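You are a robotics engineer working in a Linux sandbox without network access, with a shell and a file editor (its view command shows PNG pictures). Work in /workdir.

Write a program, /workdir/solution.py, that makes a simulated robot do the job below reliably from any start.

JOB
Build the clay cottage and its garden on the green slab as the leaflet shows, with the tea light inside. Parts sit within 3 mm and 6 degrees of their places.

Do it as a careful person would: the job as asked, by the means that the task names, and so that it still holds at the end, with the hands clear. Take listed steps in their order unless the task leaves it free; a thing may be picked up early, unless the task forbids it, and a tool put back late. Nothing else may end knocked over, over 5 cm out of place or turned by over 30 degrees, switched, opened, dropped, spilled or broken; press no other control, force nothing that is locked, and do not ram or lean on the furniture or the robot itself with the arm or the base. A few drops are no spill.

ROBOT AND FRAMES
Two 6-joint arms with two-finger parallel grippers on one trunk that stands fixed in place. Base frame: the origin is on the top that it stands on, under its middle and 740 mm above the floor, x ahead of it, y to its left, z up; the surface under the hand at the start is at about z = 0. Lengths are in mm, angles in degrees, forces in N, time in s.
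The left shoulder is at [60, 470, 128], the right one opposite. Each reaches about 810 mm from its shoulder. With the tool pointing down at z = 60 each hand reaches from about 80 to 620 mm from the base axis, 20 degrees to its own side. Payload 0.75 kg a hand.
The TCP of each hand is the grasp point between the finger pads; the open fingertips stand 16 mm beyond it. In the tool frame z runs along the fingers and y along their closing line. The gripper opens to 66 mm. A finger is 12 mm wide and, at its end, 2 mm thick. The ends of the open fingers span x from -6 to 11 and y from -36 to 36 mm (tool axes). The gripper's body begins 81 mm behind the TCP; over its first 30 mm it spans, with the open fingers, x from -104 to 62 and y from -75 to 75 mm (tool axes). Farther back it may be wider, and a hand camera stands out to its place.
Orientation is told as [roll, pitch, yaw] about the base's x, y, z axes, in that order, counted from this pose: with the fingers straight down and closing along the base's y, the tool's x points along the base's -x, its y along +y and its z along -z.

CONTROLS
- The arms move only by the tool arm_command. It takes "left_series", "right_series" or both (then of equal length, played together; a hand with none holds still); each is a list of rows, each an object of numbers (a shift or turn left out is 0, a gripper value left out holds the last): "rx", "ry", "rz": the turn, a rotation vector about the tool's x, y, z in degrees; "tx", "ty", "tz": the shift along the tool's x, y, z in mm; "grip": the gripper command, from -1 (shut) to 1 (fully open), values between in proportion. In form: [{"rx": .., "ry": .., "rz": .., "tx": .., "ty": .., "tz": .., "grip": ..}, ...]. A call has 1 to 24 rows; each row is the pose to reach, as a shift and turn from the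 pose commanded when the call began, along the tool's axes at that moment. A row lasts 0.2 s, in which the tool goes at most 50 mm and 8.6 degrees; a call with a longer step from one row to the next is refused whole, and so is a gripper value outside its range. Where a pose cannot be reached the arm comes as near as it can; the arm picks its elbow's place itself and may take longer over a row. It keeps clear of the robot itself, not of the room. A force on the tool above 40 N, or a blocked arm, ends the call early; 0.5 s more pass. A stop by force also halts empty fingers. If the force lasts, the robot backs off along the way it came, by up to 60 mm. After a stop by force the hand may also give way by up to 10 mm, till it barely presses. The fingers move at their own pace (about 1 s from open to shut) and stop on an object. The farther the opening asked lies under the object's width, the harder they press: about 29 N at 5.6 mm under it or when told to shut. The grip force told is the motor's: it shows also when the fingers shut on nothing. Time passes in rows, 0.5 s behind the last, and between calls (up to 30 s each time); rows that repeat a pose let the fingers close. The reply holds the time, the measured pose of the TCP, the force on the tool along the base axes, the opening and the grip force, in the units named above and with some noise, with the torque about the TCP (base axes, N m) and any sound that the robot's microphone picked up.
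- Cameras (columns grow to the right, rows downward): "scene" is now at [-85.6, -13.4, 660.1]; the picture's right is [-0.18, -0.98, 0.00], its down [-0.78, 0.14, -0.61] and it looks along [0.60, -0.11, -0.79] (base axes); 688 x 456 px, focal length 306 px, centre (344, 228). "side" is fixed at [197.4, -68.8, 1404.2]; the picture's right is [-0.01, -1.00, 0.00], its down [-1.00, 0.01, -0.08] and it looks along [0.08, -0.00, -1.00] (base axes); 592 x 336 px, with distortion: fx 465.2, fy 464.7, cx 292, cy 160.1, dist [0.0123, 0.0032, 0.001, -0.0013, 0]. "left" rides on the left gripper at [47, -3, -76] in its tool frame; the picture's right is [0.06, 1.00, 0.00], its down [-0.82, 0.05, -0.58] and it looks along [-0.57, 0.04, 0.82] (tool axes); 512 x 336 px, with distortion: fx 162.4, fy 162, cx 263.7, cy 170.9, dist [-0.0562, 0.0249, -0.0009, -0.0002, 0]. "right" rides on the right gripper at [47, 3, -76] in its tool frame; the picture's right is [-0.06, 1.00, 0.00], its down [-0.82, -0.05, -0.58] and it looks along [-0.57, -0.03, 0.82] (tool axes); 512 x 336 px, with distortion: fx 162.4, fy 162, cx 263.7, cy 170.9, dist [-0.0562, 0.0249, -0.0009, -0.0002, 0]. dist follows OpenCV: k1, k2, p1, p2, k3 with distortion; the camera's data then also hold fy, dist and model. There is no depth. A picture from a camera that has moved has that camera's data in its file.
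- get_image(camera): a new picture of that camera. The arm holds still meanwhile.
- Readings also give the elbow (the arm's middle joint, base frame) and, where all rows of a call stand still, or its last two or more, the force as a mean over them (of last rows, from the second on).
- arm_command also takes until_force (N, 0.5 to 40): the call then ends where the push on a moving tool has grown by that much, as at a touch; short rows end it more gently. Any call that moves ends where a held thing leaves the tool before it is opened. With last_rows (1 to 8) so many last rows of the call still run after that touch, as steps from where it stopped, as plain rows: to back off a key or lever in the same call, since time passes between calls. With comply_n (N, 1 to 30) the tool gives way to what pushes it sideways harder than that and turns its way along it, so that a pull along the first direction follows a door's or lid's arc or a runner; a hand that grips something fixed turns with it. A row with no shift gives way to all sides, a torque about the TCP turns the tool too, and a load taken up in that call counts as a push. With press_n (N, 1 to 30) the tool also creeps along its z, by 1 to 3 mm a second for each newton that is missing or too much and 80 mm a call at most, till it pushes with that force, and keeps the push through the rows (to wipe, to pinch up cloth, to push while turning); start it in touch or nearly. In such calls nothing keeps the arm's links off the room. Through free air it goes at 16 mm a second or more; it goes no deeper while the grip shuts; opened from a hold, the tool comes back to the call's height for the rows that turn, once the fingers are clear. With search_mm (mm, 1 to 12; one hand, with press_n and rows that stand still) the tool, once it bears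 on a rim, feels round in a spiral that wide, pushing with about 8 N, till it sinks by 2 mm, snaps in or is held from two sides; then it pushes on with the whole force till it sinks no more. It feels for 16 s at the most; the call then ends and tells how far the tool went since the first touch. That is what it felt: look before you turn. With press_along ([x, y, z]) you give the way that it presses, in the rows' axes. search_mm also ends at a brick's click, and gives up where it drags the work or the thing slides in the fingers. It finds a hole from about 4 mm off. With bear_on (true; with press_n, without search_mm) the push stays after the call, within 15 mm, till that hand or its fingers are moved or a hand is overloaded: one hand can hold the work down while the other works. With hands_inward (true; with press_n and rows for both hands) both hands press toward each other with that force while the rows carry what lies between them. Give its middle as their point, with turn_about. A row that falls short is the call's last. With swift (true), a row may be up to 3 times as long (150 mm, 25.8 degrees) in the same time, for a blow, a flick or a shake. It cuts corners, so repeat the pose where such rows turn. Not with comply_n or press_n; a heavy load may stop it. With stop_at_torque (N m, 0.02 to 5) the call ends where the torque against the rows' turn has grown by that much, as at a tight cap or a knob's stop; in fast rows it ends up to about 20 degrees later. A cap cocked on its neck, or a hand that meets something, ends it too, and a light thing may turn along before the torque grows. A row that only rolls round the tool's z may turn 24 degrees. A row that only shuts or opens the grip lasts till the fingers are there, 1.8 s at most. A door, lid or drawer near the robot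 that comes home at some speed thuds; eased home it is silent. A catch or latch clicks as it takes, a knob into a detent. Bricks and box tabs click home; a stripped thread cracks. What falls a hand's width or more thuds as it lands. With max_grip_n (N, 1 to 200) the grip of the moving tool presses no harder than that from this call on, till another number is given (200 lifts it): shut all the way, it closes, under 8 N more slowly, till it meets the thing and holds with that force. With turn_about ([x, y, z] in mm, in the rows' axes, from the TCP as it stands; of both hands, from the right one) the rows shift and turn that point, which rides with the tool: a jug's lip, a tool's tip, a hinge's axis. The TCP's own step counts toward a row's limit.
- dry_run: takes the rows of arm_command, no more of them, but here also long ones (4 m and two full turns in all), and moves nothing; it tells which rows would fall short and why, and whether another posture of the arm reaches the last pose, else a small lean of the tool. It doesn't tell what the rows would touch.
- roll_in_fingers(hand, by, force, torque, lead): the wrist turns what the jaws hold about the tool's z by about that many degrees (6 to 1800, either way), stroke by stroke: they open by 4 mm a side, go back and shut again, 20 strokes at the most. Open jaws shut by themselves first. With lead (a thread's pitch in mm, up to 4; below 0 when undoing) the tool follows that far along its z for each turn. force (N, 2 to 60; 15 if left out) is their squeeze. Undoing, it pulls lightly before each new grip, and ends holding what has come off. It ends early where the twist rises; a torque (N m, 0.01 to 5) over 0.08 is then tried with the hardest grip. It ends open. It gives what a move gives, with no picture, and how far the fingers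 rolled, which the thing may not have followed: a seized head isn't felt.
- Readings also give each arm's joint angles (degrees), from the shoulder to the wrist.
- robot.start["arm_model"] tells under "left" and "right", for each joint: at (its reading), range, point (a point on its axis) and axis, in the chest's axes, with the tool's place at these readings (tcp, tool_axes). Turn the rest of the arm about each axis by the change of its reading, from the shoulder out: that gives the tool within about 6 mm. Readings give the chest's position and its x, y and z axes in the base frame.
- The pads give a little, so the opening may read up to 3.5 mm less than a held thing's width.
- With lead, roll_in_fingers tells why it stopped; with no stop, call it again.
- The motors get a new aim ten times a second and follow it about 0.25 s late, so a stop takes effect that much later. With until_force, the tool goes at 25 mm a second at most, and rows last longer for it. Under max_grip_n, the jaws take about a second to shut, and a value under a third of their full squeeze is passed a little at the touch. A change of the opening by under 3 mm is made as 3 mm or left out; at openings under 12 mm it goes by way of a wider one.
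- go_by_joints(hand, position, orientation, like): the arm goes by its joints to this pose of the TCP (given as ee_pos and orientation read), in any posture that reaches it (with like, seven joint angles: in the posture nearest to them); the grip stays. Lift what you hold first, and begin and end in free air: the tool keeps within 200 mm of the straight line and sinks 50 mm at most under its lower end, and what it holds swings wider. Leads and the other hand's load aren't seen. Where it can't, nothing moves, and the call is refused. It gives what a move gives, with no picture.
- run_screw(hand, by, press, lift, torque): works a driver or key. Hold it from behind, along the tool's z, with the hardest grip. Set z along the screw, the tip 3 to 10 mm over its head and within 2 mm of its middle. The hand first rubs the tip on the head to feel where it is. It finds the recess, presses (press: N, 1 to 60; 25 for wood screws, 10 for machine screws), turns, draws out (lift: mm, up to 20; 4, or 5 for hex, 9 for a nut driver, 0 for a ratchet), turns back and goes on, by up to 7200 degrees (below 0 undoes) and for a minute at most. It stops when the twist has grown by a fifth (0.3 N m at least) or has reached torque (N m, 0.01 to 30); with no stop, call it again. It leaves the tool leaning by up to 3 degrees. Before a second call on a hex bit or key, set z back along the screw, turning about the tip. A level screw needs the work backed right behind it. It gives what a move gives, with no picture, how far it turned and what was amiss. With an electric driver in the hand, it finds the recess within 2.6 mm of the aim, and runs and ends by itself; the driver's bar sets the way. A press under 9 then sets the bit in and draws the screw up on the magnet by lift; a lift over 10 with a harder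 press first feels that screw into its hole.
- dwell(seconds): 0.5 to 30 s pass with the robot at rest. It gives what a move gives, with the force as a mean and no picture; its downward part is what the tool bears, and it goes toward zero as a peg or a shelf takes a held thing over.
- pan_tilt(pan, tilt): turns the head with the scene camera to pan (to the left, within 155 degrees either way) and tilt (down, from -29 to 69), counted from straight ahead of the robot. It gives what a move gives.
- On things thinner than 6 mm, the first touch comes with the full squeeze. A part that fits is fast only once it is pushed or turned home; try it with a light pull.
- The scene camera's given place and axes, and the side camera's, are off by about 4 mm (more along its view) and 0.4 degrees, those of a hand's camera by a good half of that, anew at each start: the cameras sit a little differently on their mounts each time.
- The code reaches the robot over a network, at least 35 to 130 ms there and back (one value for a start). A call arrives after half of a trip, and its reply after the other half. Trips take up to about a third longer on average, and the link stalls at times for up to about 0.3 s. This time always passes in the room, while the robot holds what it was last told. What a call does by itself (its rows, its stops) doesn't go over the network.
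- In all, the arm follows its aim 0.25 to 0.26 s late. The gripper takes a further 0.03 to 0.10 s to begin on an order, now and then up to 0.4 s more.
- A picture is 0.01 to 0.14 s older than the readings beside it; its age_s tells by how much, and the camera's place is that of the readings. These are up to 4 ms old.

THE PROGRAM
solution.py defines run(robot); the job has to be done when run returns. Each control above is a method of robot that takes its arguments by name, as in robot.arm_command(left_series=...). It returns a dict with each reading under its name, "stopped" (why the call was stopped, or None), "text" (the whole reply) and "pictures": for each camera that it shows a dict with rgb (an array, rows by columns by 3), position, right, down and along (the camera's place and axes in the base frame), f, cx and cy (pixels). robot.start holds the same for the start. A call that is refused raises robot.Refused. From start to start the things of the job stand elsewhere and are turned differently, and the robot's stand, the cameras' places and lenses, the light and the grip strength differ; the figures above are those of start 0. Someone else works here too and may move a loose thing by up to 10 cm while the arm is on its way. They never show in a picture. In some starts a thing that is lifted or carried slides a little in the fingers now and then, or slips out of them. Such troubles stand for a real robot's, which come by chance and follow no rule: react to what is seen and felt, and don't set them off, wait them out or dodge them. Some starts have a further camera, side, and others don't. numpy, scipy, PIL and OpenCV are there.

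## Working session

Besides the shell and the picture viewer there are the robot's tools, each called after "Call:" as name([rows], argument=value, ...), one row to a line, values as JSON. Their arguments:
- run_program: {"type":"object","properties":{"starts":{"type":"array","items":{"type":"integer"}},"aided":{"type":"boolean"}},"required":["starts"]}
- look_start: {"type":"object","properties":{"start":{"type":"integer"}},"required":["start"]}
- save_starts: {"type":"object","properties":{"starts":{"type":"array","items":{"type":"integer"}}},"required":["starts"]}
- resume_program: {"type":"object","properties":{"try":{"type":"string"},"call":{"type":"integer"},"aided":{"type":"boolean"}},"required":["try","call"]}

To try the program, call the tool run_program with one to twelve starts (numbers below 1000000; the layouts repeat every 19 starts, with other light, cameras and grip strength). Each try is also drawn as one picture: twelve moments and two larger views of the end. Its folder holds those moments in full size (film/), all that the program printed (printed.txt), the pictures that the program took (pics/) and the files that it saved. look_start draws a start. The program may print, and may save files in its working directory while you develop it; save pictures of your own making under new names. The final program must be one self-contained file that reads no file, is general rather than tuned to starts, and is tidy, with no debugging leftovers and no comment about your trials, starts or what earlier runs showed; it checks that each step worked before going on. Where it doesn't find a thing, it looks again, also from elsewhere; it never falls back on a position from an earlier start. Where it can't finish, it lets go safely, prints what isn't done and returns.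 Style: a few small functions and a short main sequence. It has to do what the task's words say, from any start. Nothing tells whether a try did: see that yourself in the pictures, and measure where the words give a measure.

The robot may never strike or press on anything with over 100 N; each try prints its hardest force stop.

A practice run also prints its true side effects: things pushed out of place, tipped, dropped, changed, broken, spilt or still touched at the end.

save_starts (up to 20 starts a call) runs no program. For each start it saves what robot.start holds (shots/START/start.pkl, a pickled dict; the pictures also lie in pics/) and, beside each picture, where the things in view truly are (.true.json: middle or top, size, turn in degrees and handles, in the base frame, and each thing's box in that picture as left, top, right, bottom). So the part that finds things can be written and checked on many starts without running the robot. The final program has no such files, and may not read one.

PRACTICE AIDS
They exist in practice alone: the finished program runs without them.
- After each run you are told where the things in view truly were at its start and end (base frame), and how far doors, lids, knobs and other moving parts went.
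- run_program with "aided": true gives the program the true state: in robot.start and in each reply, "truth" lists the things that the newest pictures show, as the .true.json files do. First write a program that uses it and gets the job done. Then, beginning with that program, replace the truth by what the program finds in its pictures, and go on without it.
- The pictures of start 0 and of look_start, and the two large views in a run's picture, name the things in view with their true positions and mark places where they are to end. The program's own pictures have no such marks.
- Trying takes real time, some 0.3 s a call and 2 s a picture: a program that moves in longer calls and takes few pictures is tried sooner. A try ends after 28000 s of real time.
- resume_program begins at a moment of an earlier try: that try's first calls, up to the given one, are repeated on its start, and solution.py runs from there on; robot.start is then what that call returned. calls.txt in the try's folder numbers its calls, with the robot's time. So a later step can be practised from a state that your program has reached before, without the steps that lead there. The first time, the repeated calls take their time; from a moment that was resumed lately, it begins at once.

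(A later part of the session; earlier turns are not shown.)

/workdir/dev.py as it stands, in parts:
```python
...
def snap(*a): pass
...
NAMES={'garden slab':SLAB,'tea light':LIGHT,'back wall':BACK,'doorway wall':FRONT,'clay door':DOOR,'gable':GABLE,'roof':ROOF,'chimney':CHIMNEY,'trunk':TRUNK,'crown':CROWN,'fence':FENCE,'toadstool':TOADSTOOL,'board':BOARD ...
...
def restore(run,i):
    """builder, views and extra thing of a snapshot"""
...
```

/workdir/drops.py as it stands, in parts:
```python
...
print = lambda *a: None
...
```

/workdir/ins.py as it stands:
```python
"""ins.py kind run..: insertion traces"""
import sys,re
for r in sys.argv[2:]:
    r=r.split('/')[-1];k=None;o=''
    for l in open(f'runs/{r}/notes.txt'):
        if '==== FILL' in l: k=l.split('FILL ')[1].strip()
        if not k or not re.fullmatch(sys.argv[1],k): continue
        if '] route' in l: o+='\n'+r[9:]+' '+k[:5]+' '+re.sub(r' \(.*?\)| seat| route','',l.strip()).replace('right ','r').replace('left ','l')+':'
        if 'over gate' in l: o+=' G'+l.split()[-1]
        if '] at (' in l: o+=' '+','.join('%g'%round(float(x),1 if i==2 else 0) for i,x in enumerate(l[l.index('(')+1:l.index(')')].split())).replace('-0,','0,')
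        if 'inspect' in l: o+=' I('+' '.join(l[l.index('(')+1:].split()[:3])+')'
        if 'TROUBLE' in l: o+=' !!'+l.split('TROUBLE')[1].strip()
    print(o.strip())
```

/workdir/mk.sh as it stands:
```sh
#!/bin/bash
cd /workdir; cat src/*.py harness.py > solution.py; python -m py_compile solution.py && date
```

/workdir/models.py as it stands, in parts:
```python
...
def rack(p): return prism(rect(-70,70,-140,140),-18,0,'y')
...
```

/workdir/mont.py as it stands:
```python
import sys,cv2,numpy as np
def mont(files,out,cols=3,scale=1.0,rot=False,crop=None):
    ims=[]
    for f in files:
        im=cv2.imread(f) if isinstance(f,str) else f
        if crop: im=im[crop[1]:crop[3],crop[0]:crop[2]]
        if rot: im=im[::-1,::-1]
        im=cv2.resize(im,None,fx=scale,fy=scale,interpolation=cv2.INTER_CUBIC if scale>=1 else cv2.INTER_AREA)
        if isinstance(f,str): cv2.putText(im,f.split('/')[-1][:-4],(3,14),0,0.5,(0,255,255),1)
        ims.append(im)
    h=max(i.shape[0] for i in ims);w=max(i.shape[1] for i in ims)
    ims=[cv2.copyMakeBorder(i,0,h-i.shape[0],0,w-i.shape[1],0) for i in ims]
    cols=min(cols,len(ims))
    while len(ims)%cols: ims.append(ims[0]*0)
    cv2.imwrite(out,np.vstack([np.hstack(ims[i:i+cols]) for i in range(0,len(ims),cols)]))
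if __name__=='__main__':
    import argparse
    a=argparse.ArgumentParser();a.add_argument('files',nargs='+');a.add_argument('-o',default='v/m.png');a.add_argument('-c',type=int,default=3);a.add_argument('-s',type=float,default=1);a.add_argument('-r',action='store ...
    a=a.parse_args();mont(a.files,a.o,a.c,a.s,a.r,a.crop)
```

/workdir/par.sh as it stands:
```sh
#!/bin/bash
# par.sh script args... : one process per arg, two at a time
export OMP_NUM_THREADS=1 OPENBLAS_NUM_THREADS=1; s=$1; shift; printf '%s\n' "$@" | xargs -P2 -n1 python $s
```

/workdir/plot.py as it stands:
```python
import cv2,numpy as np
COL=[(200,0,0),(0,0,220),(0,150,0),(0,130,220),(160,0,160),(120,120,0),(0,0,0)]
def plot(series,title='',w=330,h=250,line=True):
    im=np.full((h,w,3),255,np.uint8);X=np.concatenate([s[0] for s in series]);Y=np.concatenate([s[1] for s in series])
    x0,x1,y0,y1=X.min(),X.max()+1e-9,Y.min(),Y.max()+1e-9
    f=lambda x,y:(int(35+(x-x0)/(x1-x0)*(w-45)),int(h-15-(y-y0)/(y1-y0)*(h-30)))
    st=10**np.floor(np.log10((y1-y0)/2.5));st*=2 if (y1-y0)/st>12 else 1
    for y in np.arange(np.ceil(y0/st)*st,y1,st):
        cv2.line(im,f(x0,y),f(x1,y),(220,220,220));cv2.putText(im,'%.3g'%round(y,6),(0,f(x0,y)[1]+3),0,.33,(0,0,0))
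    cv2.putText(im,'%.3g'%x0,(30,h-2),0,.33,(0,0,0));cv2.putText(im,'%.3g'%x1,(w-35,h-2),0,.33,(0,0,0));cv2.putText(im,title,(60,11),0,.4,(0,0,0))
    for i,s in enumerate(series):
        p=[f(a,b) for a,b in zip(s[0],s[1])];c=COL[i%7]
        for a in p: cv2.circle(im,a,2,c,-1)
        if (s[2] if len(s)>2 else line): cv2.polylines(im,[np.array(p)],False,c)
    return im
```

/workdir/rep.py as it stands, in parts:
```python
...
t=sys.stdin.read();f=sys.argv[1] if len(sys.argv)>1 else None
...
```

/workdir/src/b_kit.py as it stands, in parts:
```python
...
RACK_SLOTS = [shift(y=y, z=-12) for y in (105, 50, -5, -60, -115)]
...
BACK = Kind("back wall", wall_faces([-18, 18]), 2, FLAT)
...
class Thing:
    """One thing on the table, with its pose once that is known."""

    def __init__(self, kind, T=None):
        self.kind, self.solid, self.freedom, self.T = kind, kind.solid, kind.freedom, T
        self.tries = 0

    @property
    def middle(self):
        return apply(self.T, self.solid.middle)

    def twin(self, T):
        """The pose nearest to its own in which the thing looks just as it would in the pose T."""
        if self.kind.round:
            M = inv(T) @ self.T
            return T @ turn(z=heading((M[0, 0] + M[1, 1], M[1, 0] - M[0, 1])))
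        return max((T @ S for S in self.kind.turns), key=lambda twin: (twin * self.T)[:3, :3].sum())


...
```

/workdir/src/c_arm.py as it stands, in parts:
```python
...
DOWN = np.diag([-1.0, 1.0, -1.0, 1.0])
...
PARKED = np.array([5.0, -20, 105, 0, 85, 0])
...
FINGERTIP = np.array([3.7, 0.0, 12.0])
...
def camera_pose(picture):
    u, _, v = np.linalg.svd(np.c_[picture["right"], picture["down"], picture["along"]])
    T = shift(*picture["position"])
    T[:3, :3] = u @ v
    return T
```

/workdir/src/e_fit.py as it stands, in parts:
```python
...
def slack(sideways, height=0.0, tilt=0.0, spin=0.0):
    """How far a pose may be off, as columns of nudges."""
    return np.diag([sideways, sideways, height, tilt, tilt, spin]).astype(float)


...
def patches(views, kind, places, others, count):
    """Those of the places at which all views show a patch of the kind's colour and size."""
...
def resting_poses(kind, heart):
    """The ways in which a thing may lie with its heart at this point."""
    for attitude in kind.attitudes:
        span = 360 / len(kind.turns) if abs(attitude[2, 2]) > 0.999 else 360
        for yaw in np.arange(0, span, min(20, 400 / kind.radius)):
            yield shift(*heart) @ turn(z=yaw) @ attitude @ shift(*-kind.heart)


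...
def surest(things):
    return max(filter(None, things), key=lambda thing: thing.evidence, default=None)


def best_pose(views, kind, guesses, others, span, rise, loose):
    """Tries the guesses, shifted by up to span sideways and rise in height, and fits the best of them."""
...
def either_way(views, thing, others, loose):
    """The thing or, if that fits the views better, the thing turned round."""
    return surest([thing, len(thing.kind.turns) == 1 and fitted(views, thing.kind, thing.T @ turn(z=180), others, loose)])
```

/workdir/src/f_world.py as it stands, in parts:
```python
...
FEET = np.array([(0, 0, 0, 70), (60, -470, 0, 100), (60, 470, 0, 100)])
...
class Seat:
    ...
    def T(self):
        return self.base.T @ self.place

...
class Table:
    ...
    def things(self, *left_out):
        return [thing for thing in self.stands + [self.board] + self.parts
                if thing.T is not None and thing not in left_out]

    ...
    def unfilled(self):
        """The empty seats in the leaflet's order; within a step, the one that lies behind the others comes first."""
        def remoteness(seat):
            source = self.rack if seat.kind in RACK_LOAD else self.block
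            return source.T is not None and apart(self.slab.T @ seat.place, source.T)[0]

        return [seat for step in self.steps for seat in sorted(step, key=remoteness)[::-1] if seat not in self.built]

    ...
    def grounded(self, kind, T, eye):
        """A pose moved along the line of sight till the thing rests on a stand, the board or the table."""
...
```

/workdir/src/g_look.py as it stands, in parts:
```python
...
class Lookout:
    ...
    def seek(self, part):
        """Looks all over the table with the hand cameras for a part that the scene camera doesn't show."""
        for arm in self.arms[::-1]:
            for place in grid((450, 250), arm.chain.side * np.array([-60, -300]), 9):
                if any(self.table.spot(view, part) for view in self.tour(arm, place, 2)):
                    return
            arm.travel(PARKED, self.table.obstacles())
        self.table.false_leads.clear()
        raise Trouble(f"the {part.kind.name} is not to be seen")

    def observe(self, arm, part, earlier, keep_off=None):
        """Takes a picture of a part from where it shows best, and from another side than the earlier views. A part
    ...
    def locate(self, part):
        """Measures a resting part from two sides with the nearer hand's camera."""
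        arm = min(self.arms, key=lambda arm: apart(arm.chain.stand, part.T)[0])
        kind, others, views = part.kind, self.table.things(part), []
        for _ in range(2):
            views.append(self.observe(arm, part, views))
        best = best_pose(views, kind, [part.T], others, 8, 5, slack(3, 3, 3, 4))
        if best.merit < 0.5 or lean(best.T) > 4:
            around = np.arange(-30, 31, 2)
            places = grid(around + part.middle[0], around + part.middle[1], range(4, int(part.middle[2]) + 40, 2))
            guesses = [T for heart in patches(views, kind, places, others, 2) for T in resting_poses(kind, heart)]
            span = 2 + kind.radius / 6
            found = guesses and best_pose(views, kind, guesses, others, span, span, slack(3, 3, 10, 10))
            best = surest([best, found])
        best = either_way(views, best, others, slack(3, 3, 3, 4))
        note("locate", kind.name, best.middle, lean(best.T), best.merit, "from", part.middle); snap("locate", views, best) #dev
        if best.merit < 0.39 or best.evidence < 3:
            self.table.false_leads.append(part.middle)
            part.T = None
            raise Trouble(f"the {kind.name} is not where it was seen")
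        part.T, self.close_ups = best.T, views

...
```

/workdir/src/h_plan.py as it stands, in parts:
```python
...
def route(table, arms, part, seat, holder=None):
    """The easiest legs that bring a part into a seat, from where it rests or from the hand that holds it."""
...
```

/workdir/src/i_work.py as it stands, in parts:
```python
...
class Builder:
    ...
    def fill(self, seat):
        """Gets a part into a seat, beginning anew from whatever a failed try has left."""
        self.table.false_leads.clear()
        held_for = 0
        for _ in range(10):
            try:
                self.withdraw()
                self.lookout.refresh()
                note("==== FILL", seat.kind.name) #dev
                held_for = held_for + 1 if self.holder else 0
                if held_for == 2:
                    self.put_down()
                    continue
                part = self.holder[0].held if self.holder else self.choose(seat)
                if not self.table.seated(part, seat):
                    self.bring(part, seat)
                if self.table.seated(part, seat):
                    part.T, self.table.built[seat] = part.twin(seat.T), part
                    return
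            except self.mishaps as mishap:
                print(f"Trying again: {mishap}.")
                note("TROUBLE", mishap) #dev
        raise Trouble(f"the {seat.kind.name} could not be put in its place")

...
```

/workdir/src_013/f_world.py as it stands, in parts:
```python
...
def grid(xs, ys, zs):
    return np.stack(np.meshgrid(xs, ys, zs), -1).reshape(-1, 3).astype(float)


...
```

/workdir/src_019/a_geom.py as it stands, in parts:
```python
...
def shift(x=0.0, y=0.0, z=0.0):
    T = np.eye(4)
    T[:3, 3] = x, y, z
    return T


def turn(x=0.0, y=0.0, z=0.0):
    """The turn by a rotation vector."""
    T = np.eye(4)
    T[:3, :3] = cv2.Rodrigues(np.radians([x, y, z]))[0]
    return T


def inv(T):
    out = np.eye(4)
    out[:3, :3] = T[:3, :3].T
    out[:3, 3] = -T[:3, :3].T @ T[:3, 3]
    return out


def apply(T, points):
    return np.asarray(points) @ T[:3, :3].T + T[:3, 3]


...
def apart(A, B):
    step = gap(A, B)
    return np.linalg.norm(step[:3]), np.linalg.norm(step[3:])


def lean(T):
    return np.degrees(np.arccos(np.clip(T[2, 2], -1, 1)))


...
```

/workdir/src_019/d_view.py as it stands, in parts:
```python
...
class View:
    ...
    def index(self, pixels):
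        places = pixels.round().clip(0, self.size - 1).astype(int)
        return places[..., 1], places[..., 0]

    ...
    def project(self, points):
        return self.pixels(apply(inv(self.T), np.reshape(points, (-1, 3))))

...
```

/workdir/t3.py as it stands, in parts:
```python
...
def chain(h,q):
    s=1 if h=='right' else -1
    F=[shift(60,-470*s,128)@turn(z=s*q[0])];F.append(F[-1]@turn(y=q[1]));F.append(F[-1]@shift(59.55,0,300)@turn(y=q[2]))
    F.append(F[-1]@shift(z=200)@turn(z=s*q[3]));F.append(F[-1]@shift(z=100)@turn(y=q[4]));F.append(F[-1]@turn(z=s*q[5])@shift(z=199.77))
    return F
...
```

View /workdir/v/m.png

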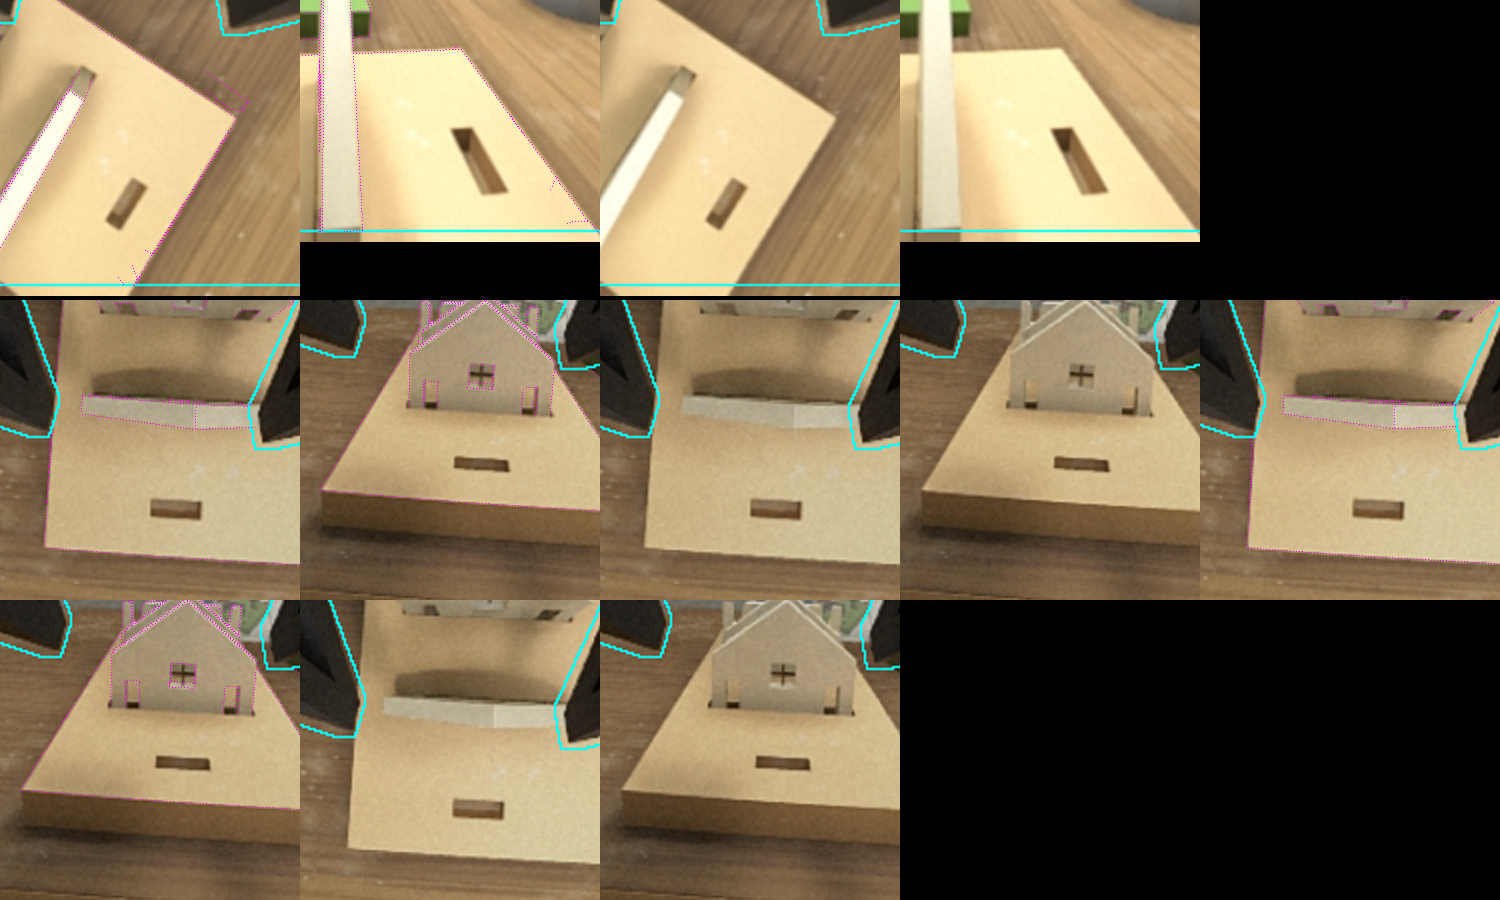

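```bash
cd /workdir && python rep.py <<'E'
<<<< src/f_world.py
    def sightings(self, view, part):
...
    def spot(self, view, part):
====
    def level(self, point):
        """The height of the stand, the board or the table under a point."""
        return max((ground.T[2, 3] for ground in self.stands + [self.board]
                    if (abs(apply(inv(ground.T), point)) < ground.solid.high)[:2].all()), default=0)

    def possible(self, find):
        """Whether a thing that seems to be seen has its middle outside the stands and the robot."""
        return (find.middle[2] > self.level(find.middle) - 2
                and (cdist([find.middle], FEET[:, :3]) > FEET[:, 3]).all())

    def sightings(self, view, part, earlier):
        """What looks most like a part in a view from above: all over the table, or where it differs from an earlier one."""
        kind, others, eye = part.kind, self.things(part), view.T[:3, 3]
        ground = grid(range(-560, 550, 2), range(-400, 250, 2), -9)
        ground = apply(self.board.T, ground[(ground[:, 1] < 180) | (ground[:, 0] > 240)])
        ground = ground[(ground[:, 0] > 0) & (cdist(ground, FEET[:, :3]) > FEET[:, 3]).all(1)]
        places = ground + (eye - ground) * (9 + 0.7 * kind.heart[2]) / eye[2]
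        if earlier:
            change = cv2.GaussianBlur((abs(view.tones - earlier.tones) / (1, 1, 2)).max(2), (0, 0), 2)
            change = change[view.index(view.project(places))]
            places = places[change >= min(0.06, change.max())]
        return [best_pose([view], kind, [self.grounded(kind, T, eye) for T in resting_poses(kind, heart)],
                          others, 3 + kind.radius / 6, 0, slack(3, spin=8))
                for heart in patches([view], kind, places, others, 5)]

    def spot(self, view, part, earlier=None):
>>>>
<<<< src/f_world.py
            finds += self.sightings(view, part)
====
            finds += filter(self.possible, self.sightings(view, part, earlier))
>>>>
E
cat > t49.py <<'E'
from dev import *
run,i=sys.argv[1].split(':')[:2];B,V,x=restore(run,int(i));W=B.table
kind=BACK if 'B' in sys.argv[1] else x.kind
part=min([p for p in W.parts if p.kind is kind],key=lambda p:999 if p.T is None else apart(p.T,x.T)[0]);others=W.things(part)
tr=[t for v in V for t in v.truth if any(n in t['name'] and k is kind for n,k in NAMES.items())];tr=min(tr,key=lambda t:np.linalg.norm(t['centre']-x.middle))
out=[sys.argv[1],tr['centre'],tr['tilt']]
for off in ((20,-15,0),(-25,10,0),(5,5,0)):
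    t0=time.time();c=np.add(tr['centre'],off);lv=W.level(tr['centre'])
    G=[shift(z=lv-apply(T,kind.solid.corners)[:,2].min())@T for T in resting_poses(kind,c)]
    b=best_pose(V,kind,G,others,40,0,slack(3,3,10,10));out+=['|',(b.middle-tr['centre']).round(),round(lean(b.T)),round(b.merit,2),round(b.evidence),'%.0fs'%(time.time()-t0)]
print(*out)
E
./par.sh t49.py 020_start100:21 020_start100:39:B 020_start100:41:B 020_start107:40 020_start106:33 020_start103:29 020_start100:7
cat > t50.py <<'E'
from dev import *
ims=[]
for run,i in (('020_start107',18),('020_start107',39),('020_start106',32),('020_start100',38)):
    B,V,x=restore(run,i);e=restore(run,2)[1][0];v=V[0]
    ch=cv2.GaussianBlur((abs(v.tones - e.tones) / (1, 1, 2)).max(2), (0, 0), 2);im=v.image[...,::-1].copy();im[cv2.morphologyEx(np.uint8(ch>.06),cv2.MORPH_GRADIENT,np.ones((2,2)))>0]=(255,0,255);print(np.median(ch),np.percentile(ch,90));ims.append(cv2.resize(im[60:300,150:530],None,fx=2,fy=2))
mont(ims,'v/m.png',2)
E
python t50.py
```

```text
020_start100:21 [419.0, 184.0, 58.0] 0 | [-2. -2.  2.] 0 0.53 208 4s | [-2. -2.  2.] 0 0.54 208 4s | [-2. -2.  2.] 0 0.53 208 5s
020_start100:39:B [397.0, 185.0, 46.0] 57 | [-2. -2.  2.] 58 0.6 223 4s | [-1. -2.  1.] 57 0.75 302 5s | [-3. -2.  2.] 57 0.57 229 5s
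020_start100:41:B [397.0, 185.0, 46.0] 57 | [-1. -2.  1.] 56 0.78 293 5s | [-1. -2.  1.] 56 0.78 292 4s | [-1. -2.  1.] 56 0.78 292 5s
020_start107:40 [444.0, 170.0, 39.0] 90 | [21. 22. -7.] 91 0.26 -16 9s | [ 8.  0. -2.] 86 0.42 153 8s | [ 8.  0. -1.] 86 0.41 152 9s
020_start106:33 [267.0, 235.0, 31.0] 90 | [-2. 12.  0.] 90 0.75 324 4s | [-2. 12.  0.] 90 0.75 324 4s | [-2. 12.  0.] 90 0.75 324 4s
020_start100:7 [229.0, 180.0, 31.0] 90 | [-1. -1.  0.] 90 0.65 127 2s | [-1. -1.  0.] 90 0.65 128 2s | [-1. -1.  0.] 90 0.65 126 2s
020_start103:29 [362.0, -356.0, 31.0] 92 | [-5.  1. -0.] 92 0.6 240 4s | [-5.  1. -0.] 92 0.6 241 4s | [-5.  1. -0.] 92 0.61 242 4s
0.006726717571504157 0.01590373922856506
0.006768269519506615 0.01733660367250394
0.006718849551698925 0.016398131042160063
0.00695851559171427 0.01715876887016419
```

View /workdir/v/m.png

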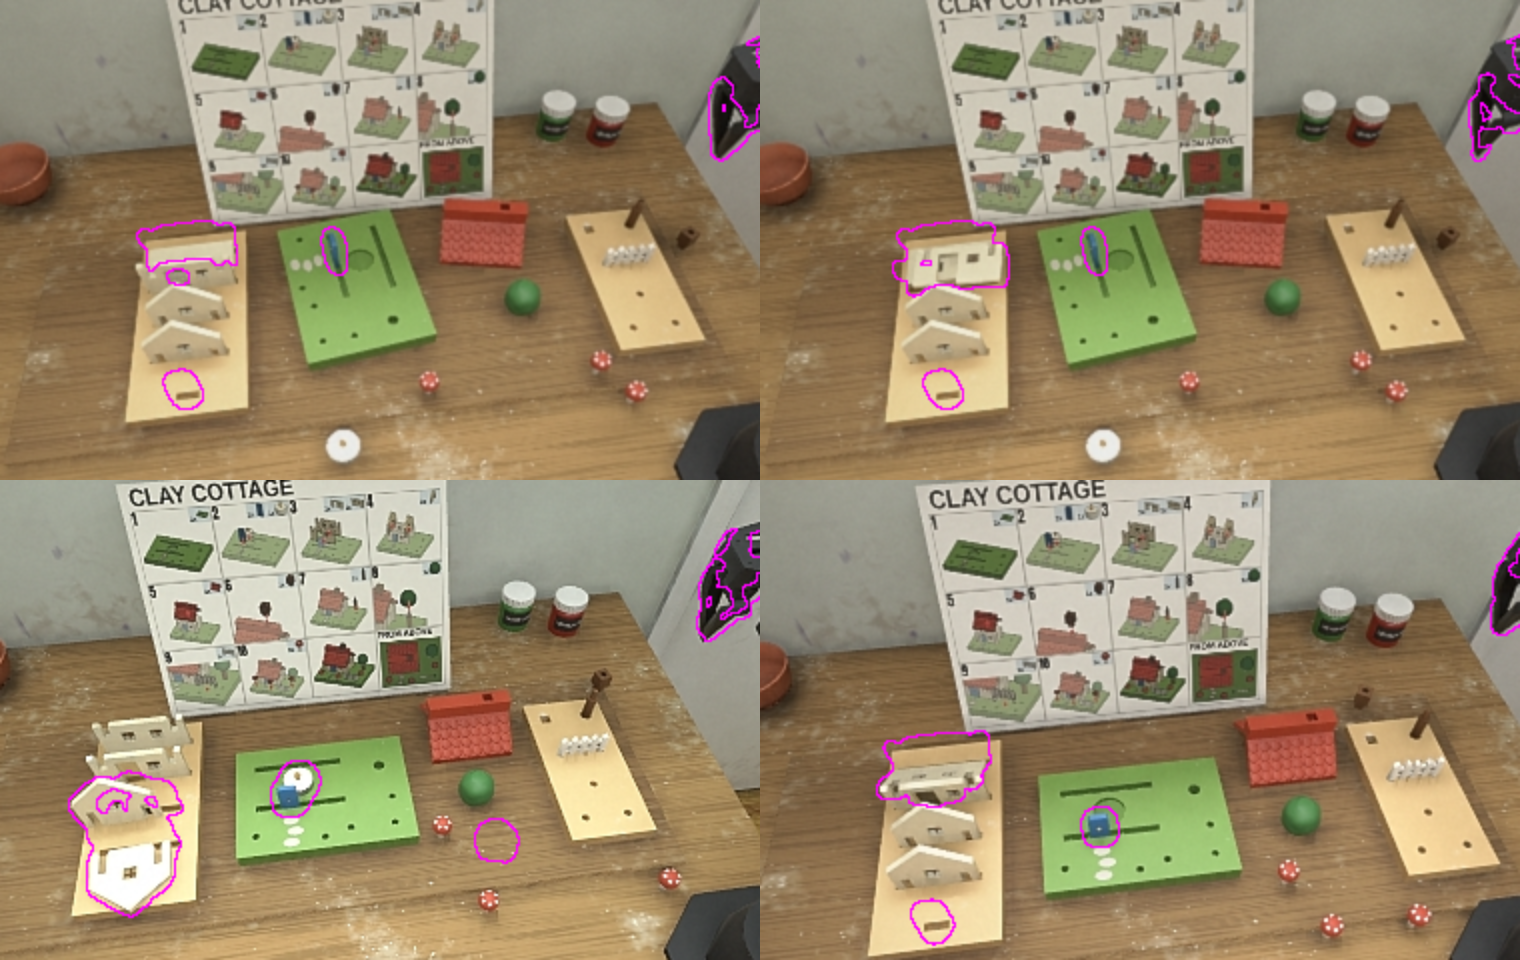

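```bash
cd /workdir && python rep.py <<'E'
<<<< src/b_kit.py
        self.tries = 0
====
        self.tries, self.lost = 0, None
>>>>
<<<< src/b_kit.py
    """One thing on the table, with its pose once that is known."""
====
    """One thing on the table, with its pose once that is known, and the pose in which a hand lost it, if one did."""
>>>>
<<<< src/c_arm.py
            self.held = part.T = None
====
            self.held, part.T, part.lost = None, None, part.T
>>>>
<<<< src/f_world.py
    def possible(self, find):
====
    def rested(self, kind, T):
        """A pose moved straight down or up till the thing rests on what is under it."""
        return shift(z=self.level(apply(T, kind.heart)) - apply(T, kind.solid.corners)[:, 2].min()) @ T

    def untried(self, find):
        return all(np.linalg.norm(find.middle - lead) > 20 for lead in self.false_leads)

    def possible(self, find):
>>>>
<<<< src/f_world.py
        best = surest(find for find in finds if find.merit > 0.42 and find.evidence > 3
                      and all(np.linalg.norm(find.middle - lead) > 20 for lead in self.false_leads))
====
        best = surest(find for find in finds if find.merit > 0.42 and find.evidence > 3 and self.untried(find))
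>>>>
<<<< src/g_look.py
        self.scene_pose, self.close_ups = None, []
====
        self.first_overview, self.close_ups = None, []
>>>>
<<<< src/g_look.py
        T = camera_pose(picture) if self.scene_pose is None else self.scene_pose
====
        T = self.first_overview.T if self.first_overview else camera_pose(picture)
>>>>
<<<< src/g_look.py
        self.scene_pose = view.T
====
        self.first_overview = view
>>>>
<<<< src/g_look.py
                    table.spot(view, part)
        snap("refresh", [view]) #dev
====
                    table.spot(view, part, part.lost is not None and self.first_overview)
        snap("refresh", [view]) #dev
>>>>
<<<< src/g_look.py
        """Looks all over the table with the hand cameras for a part that the scene camera doesn't show."""
====
        """Looks for a part that the scene camera doesn't show: under where it fell, else all over with the hand cameras."""
        if part.lost is not None:
            fallen = Thing(part.kind, self.table.rested(part.kind, part.lost))
            if self.table.untried(fallen):
                part.T = fallen.T
                return
>>>>
<<<< src/g_look.py
    def locate(self, part):
...
        best = either_way(views, best, others, slack(3, 3, 3, 4))
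====
    def search_round(self, views, part):
        """What looks most like a part near where it was thought to be, however it lies."""
        table, kind, others = self.table, part.kind, self.table.things(part)
        around, span, loose = np.arange(-30, 31, 2), 2 + kind.radius / 6, slack(3, 3, 10, 10)
        places = grid(around + part.middle[0], around + part.middle[1], range(4, int(part.middle[2]) + 40, 2))
        by_colour = [T for heart in patches(views, kind, places, others, 2) for T in resting_poses(kind, heart)]
        on_ground = [table.rested(kind, T) for T in resting_poses(kind, part.middle)]
        finds = [best_pose(views, kind, guesses, others, sideways, rise, loose)
                 for guesses, sideways, rise in ((by_colour, span, span), (on_ground, 0.6 * kind.radius, 0)) if guesses]
        return surest(filter(table.possible, finds))

    def locate(self, part):
        """Measures a resting part from two sides with the nearer hand's camera."""
        arm = min(self.arms, key=lambda arm: apart(arm.chain.stand, part.T)[0])
        kind, others, views = part.kind, self.table.things(part), []
        for _ in range(2):
            views.append(self.observe(arm, part, views))
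        best = best_pose(views, kind, [part.T], others, 8, 5, slack(3, 3, 3, 4))
        if best.merit < 0.5 or lean(best.T) > 4 or part.lost is not None:
            best = surest([best, self.search_round(views, part)])
        best = either_way(views, best, others, slack(3, 3, 3, 4))
>>>>
<<<< src/g_look.py
        if best.merit < 0.39 or best.evidence < 3:
====
        if best.merit < 0.39 or best.evidence < 3 or not self.table.possible(best):
>>>>
E
sed -i 's/for _ in range(10):/for _ in range(12):/' src/i_work.py
cat > t51.py <<'E'
from dev import *
run,i,k=sys.argv[1].split(':');B,V,x=restore(run,int(i));e=restore(run,2)[1][0];W=B.table;p=W.parts[int(k)];o=[]
for _ in range(5):
    p.T=None
    if not W.spot(V[0],p,e): break
    o+=[p.middle.round(),round(lean(p.T))];W.false_leads.append(p.middle)
print(sys.argv[1],*o)
E
./par.sh t51.py 020_start107:18:0 020_start100:20:0 020_start100:38:0 020_start107:39:1 019_start46:16:4
cat > t52.py <<'E'
from dev import *
run,i,k=sys.argv[1].split(':');B,V,x=restore(run,int(i));W=B.table;p=W.parts[int(k)]
if p.T is None or int(k)==0: p.T=W.rack.T@RACK_SLOTS[0]
b=B.lookout.search_round(V,p);p.T=b.T;print(sys.argv[1],b.middle,lean(b.T),b.merit)
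for a in B.arms: a.q=PARKED
for seat in [s for s in W.unfilled() if s.kind is p.kind][:1]:
    try: print([(l.arm.name,round(lean(l.grasp.T@DOWN)),apply(l.grasp.T,FINGERTIP).round()) for l in route(W,B.arms,p,seat)])
    except Trouble as e: print(e)
E
./par.sh t52.py 019_start46:15:4 019_start46:19:4 020_start100:41:0 020_start100:21:0
```

```text
020_start100:20:0 [428. 187.  46.] 0
020_start107:18:0 [265. 185.  44.] 65 [510. 108.  55.] 35 [435. 159.  55.] 35
020_start100:38:0 [452. 105.  55.] 35 [421. 187.  31.] 90
019_start46:16:4 [420. -37.  41.] 90 [415. -21.  53.] 35
020_start107:39:1 [459. 173.  31.] 90 [431. 141.  31.] 90 [513. 142.  58.] 0 [462. 201.  31.] 90
019_start46:19:4 [429.39 -36.08  30.06] 90.61709383900245 0.7888056358366182
[('left', 60, array([-7.,  0., 41.]))]
019_start46:15:4 [429.2  -37.11  30.07] 88.9707582774075 0.7755580752831861
[('left', 60, array([-7.,  0., 41.]))]
020_start100:21:0 [417.37 182.34  59.55] 0.47938815297506776 0.5348820039293032
[('left', 15, array([ 0.,  0., 47.]))]
020_start100:41:0 [395.77 183.    46.76] 56.41722087620569 0.7798743222673058
no grasp brings the back wall to its place
```

```bash
cd /workdir && sed -i 's/^for a in B.arms: a.q=PARKED/W.parts[1].T=W.rack.T@RACK_SLOTS[1]@turn(x=4)\nfor a in B.arms: a.q=PARKED/' t52.py && python t52.py 020_start100:41:0; cat > t53.py <<'E'
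from dev import *
B,V,x=restore('020_start107',18);W=B.table;p=W.parts[0]
for a in B.arms: a.q=PARKED
for t in (90,-90):
  p.T=shift(458,183,31)@turn(z=-89)@turn(x=t)@shift(*-BACK.solid.middle)
  for seat in [s for s in W.unfilled() if s.kind is p.kind][:1]:
    try: print([(l.arm.name,round(lean(l.grasp.T@DOWN)),apply(l.grasp.T,FINGERTIP).round()) for l in route(W,B.arms,p,seat)])
    except Trouble as e: print(e)
E
python t53.py; grep -c TROUBLE runs/020_*/notes.txt; grep -h "TROUBLE" runs/020_*/notes.txt | grep -v "not in the\|where it was\|no grasp"; python ins.py '.*' runs/020_start{101,102,103,105,106,108} | grep "G.*G\|!!" | grep -v "not in the" | cut -c1-230
```

```text
020_start100:41:0 [395.77 183.    46.76] 56.41722087620569 0.7798743222673058
[('left', 70, array([52., -3., 52.]))]
[('left', 110, array([52.,  3., 50.])), ('right', 15, array([ 0.,  0., 47.]))]
[('left', 70, array([52.,  3., 52.]))]
runs/020_start100/notes.txt:21
runs/020_start101/notes.txt:6
runs/020_start102/notes.txt:6
runs/020_start103/notes.txt:6
runs/020_start105/notes.txt:7
runs/020_start106/notes.txt:4
runs/020_start107/notes.txt:12
runs/020_start108/notes.txt:4
[162] TROUBLE the right arm didn't get there (stopped in row 9 (right hand): the held thing left the tool; the commanded pose is now the measured one)
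[96] TROUBLE the right arm is at the end of its reach
[174] TROUBLE the right arm is at the end of its reach
105 crown [153] r15: !!the right arm didn't get there (stopped in row 9 (right hand): the held thing left the tool; the commanded pose is now the measured one)
106 door [184] l30: G16 0,0,9.5 1,0,7.9 G5 0,0,0.5 1,0,0.3 I(0.57 0.06 0.27)
106 gable [277] l-90 > r15: G51 -1,1,46.9 -1,1,47 G20 0,0,15.7 0,0,15.3 0,1,0.3 I(-0.1 0.55 -0.01)
106 gable [340] l15: G51 0,0,44 0,0,44.4 G20 -1,0,14.5 -1,0,14.5 0,-1,-0.1 I(0.18 -0.87 -0.5)
108 door [178] l30: G16 0,1,11.3 0,0,10.9 G5 0,1,0.8 0,0,1 I(0 0.1 0.3)
108 gable [251] l40: G51 0,0,46 0,0,46.4 G20 0,-1,15.2 0,-1,15.7 0,0,0.1 I(-0.43 -0.05 -0.52)
108 gable [328] l0: G51 0,1,44.6 0,1,45 G20 0,0,14.5 1,0,14.8 1,0,-0.4 I(0.55 -0.31 -0.38)
```

```bash
cd /workdir && ./mk.sh && (timeout 570 ./par.sh mock.py 2 2>&1 | tail -3)
```

```text
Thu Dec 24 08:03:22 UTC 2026
The cottage and its garden are built.
2 [730] real 198.25 cpu 198.44 rss 298 arm_command (389 19.4) go_by_joints (30 0.1) pan_tilt (1 0) get_image (241 19.7) dwell (69 0) unfilled: [] hits 4
```

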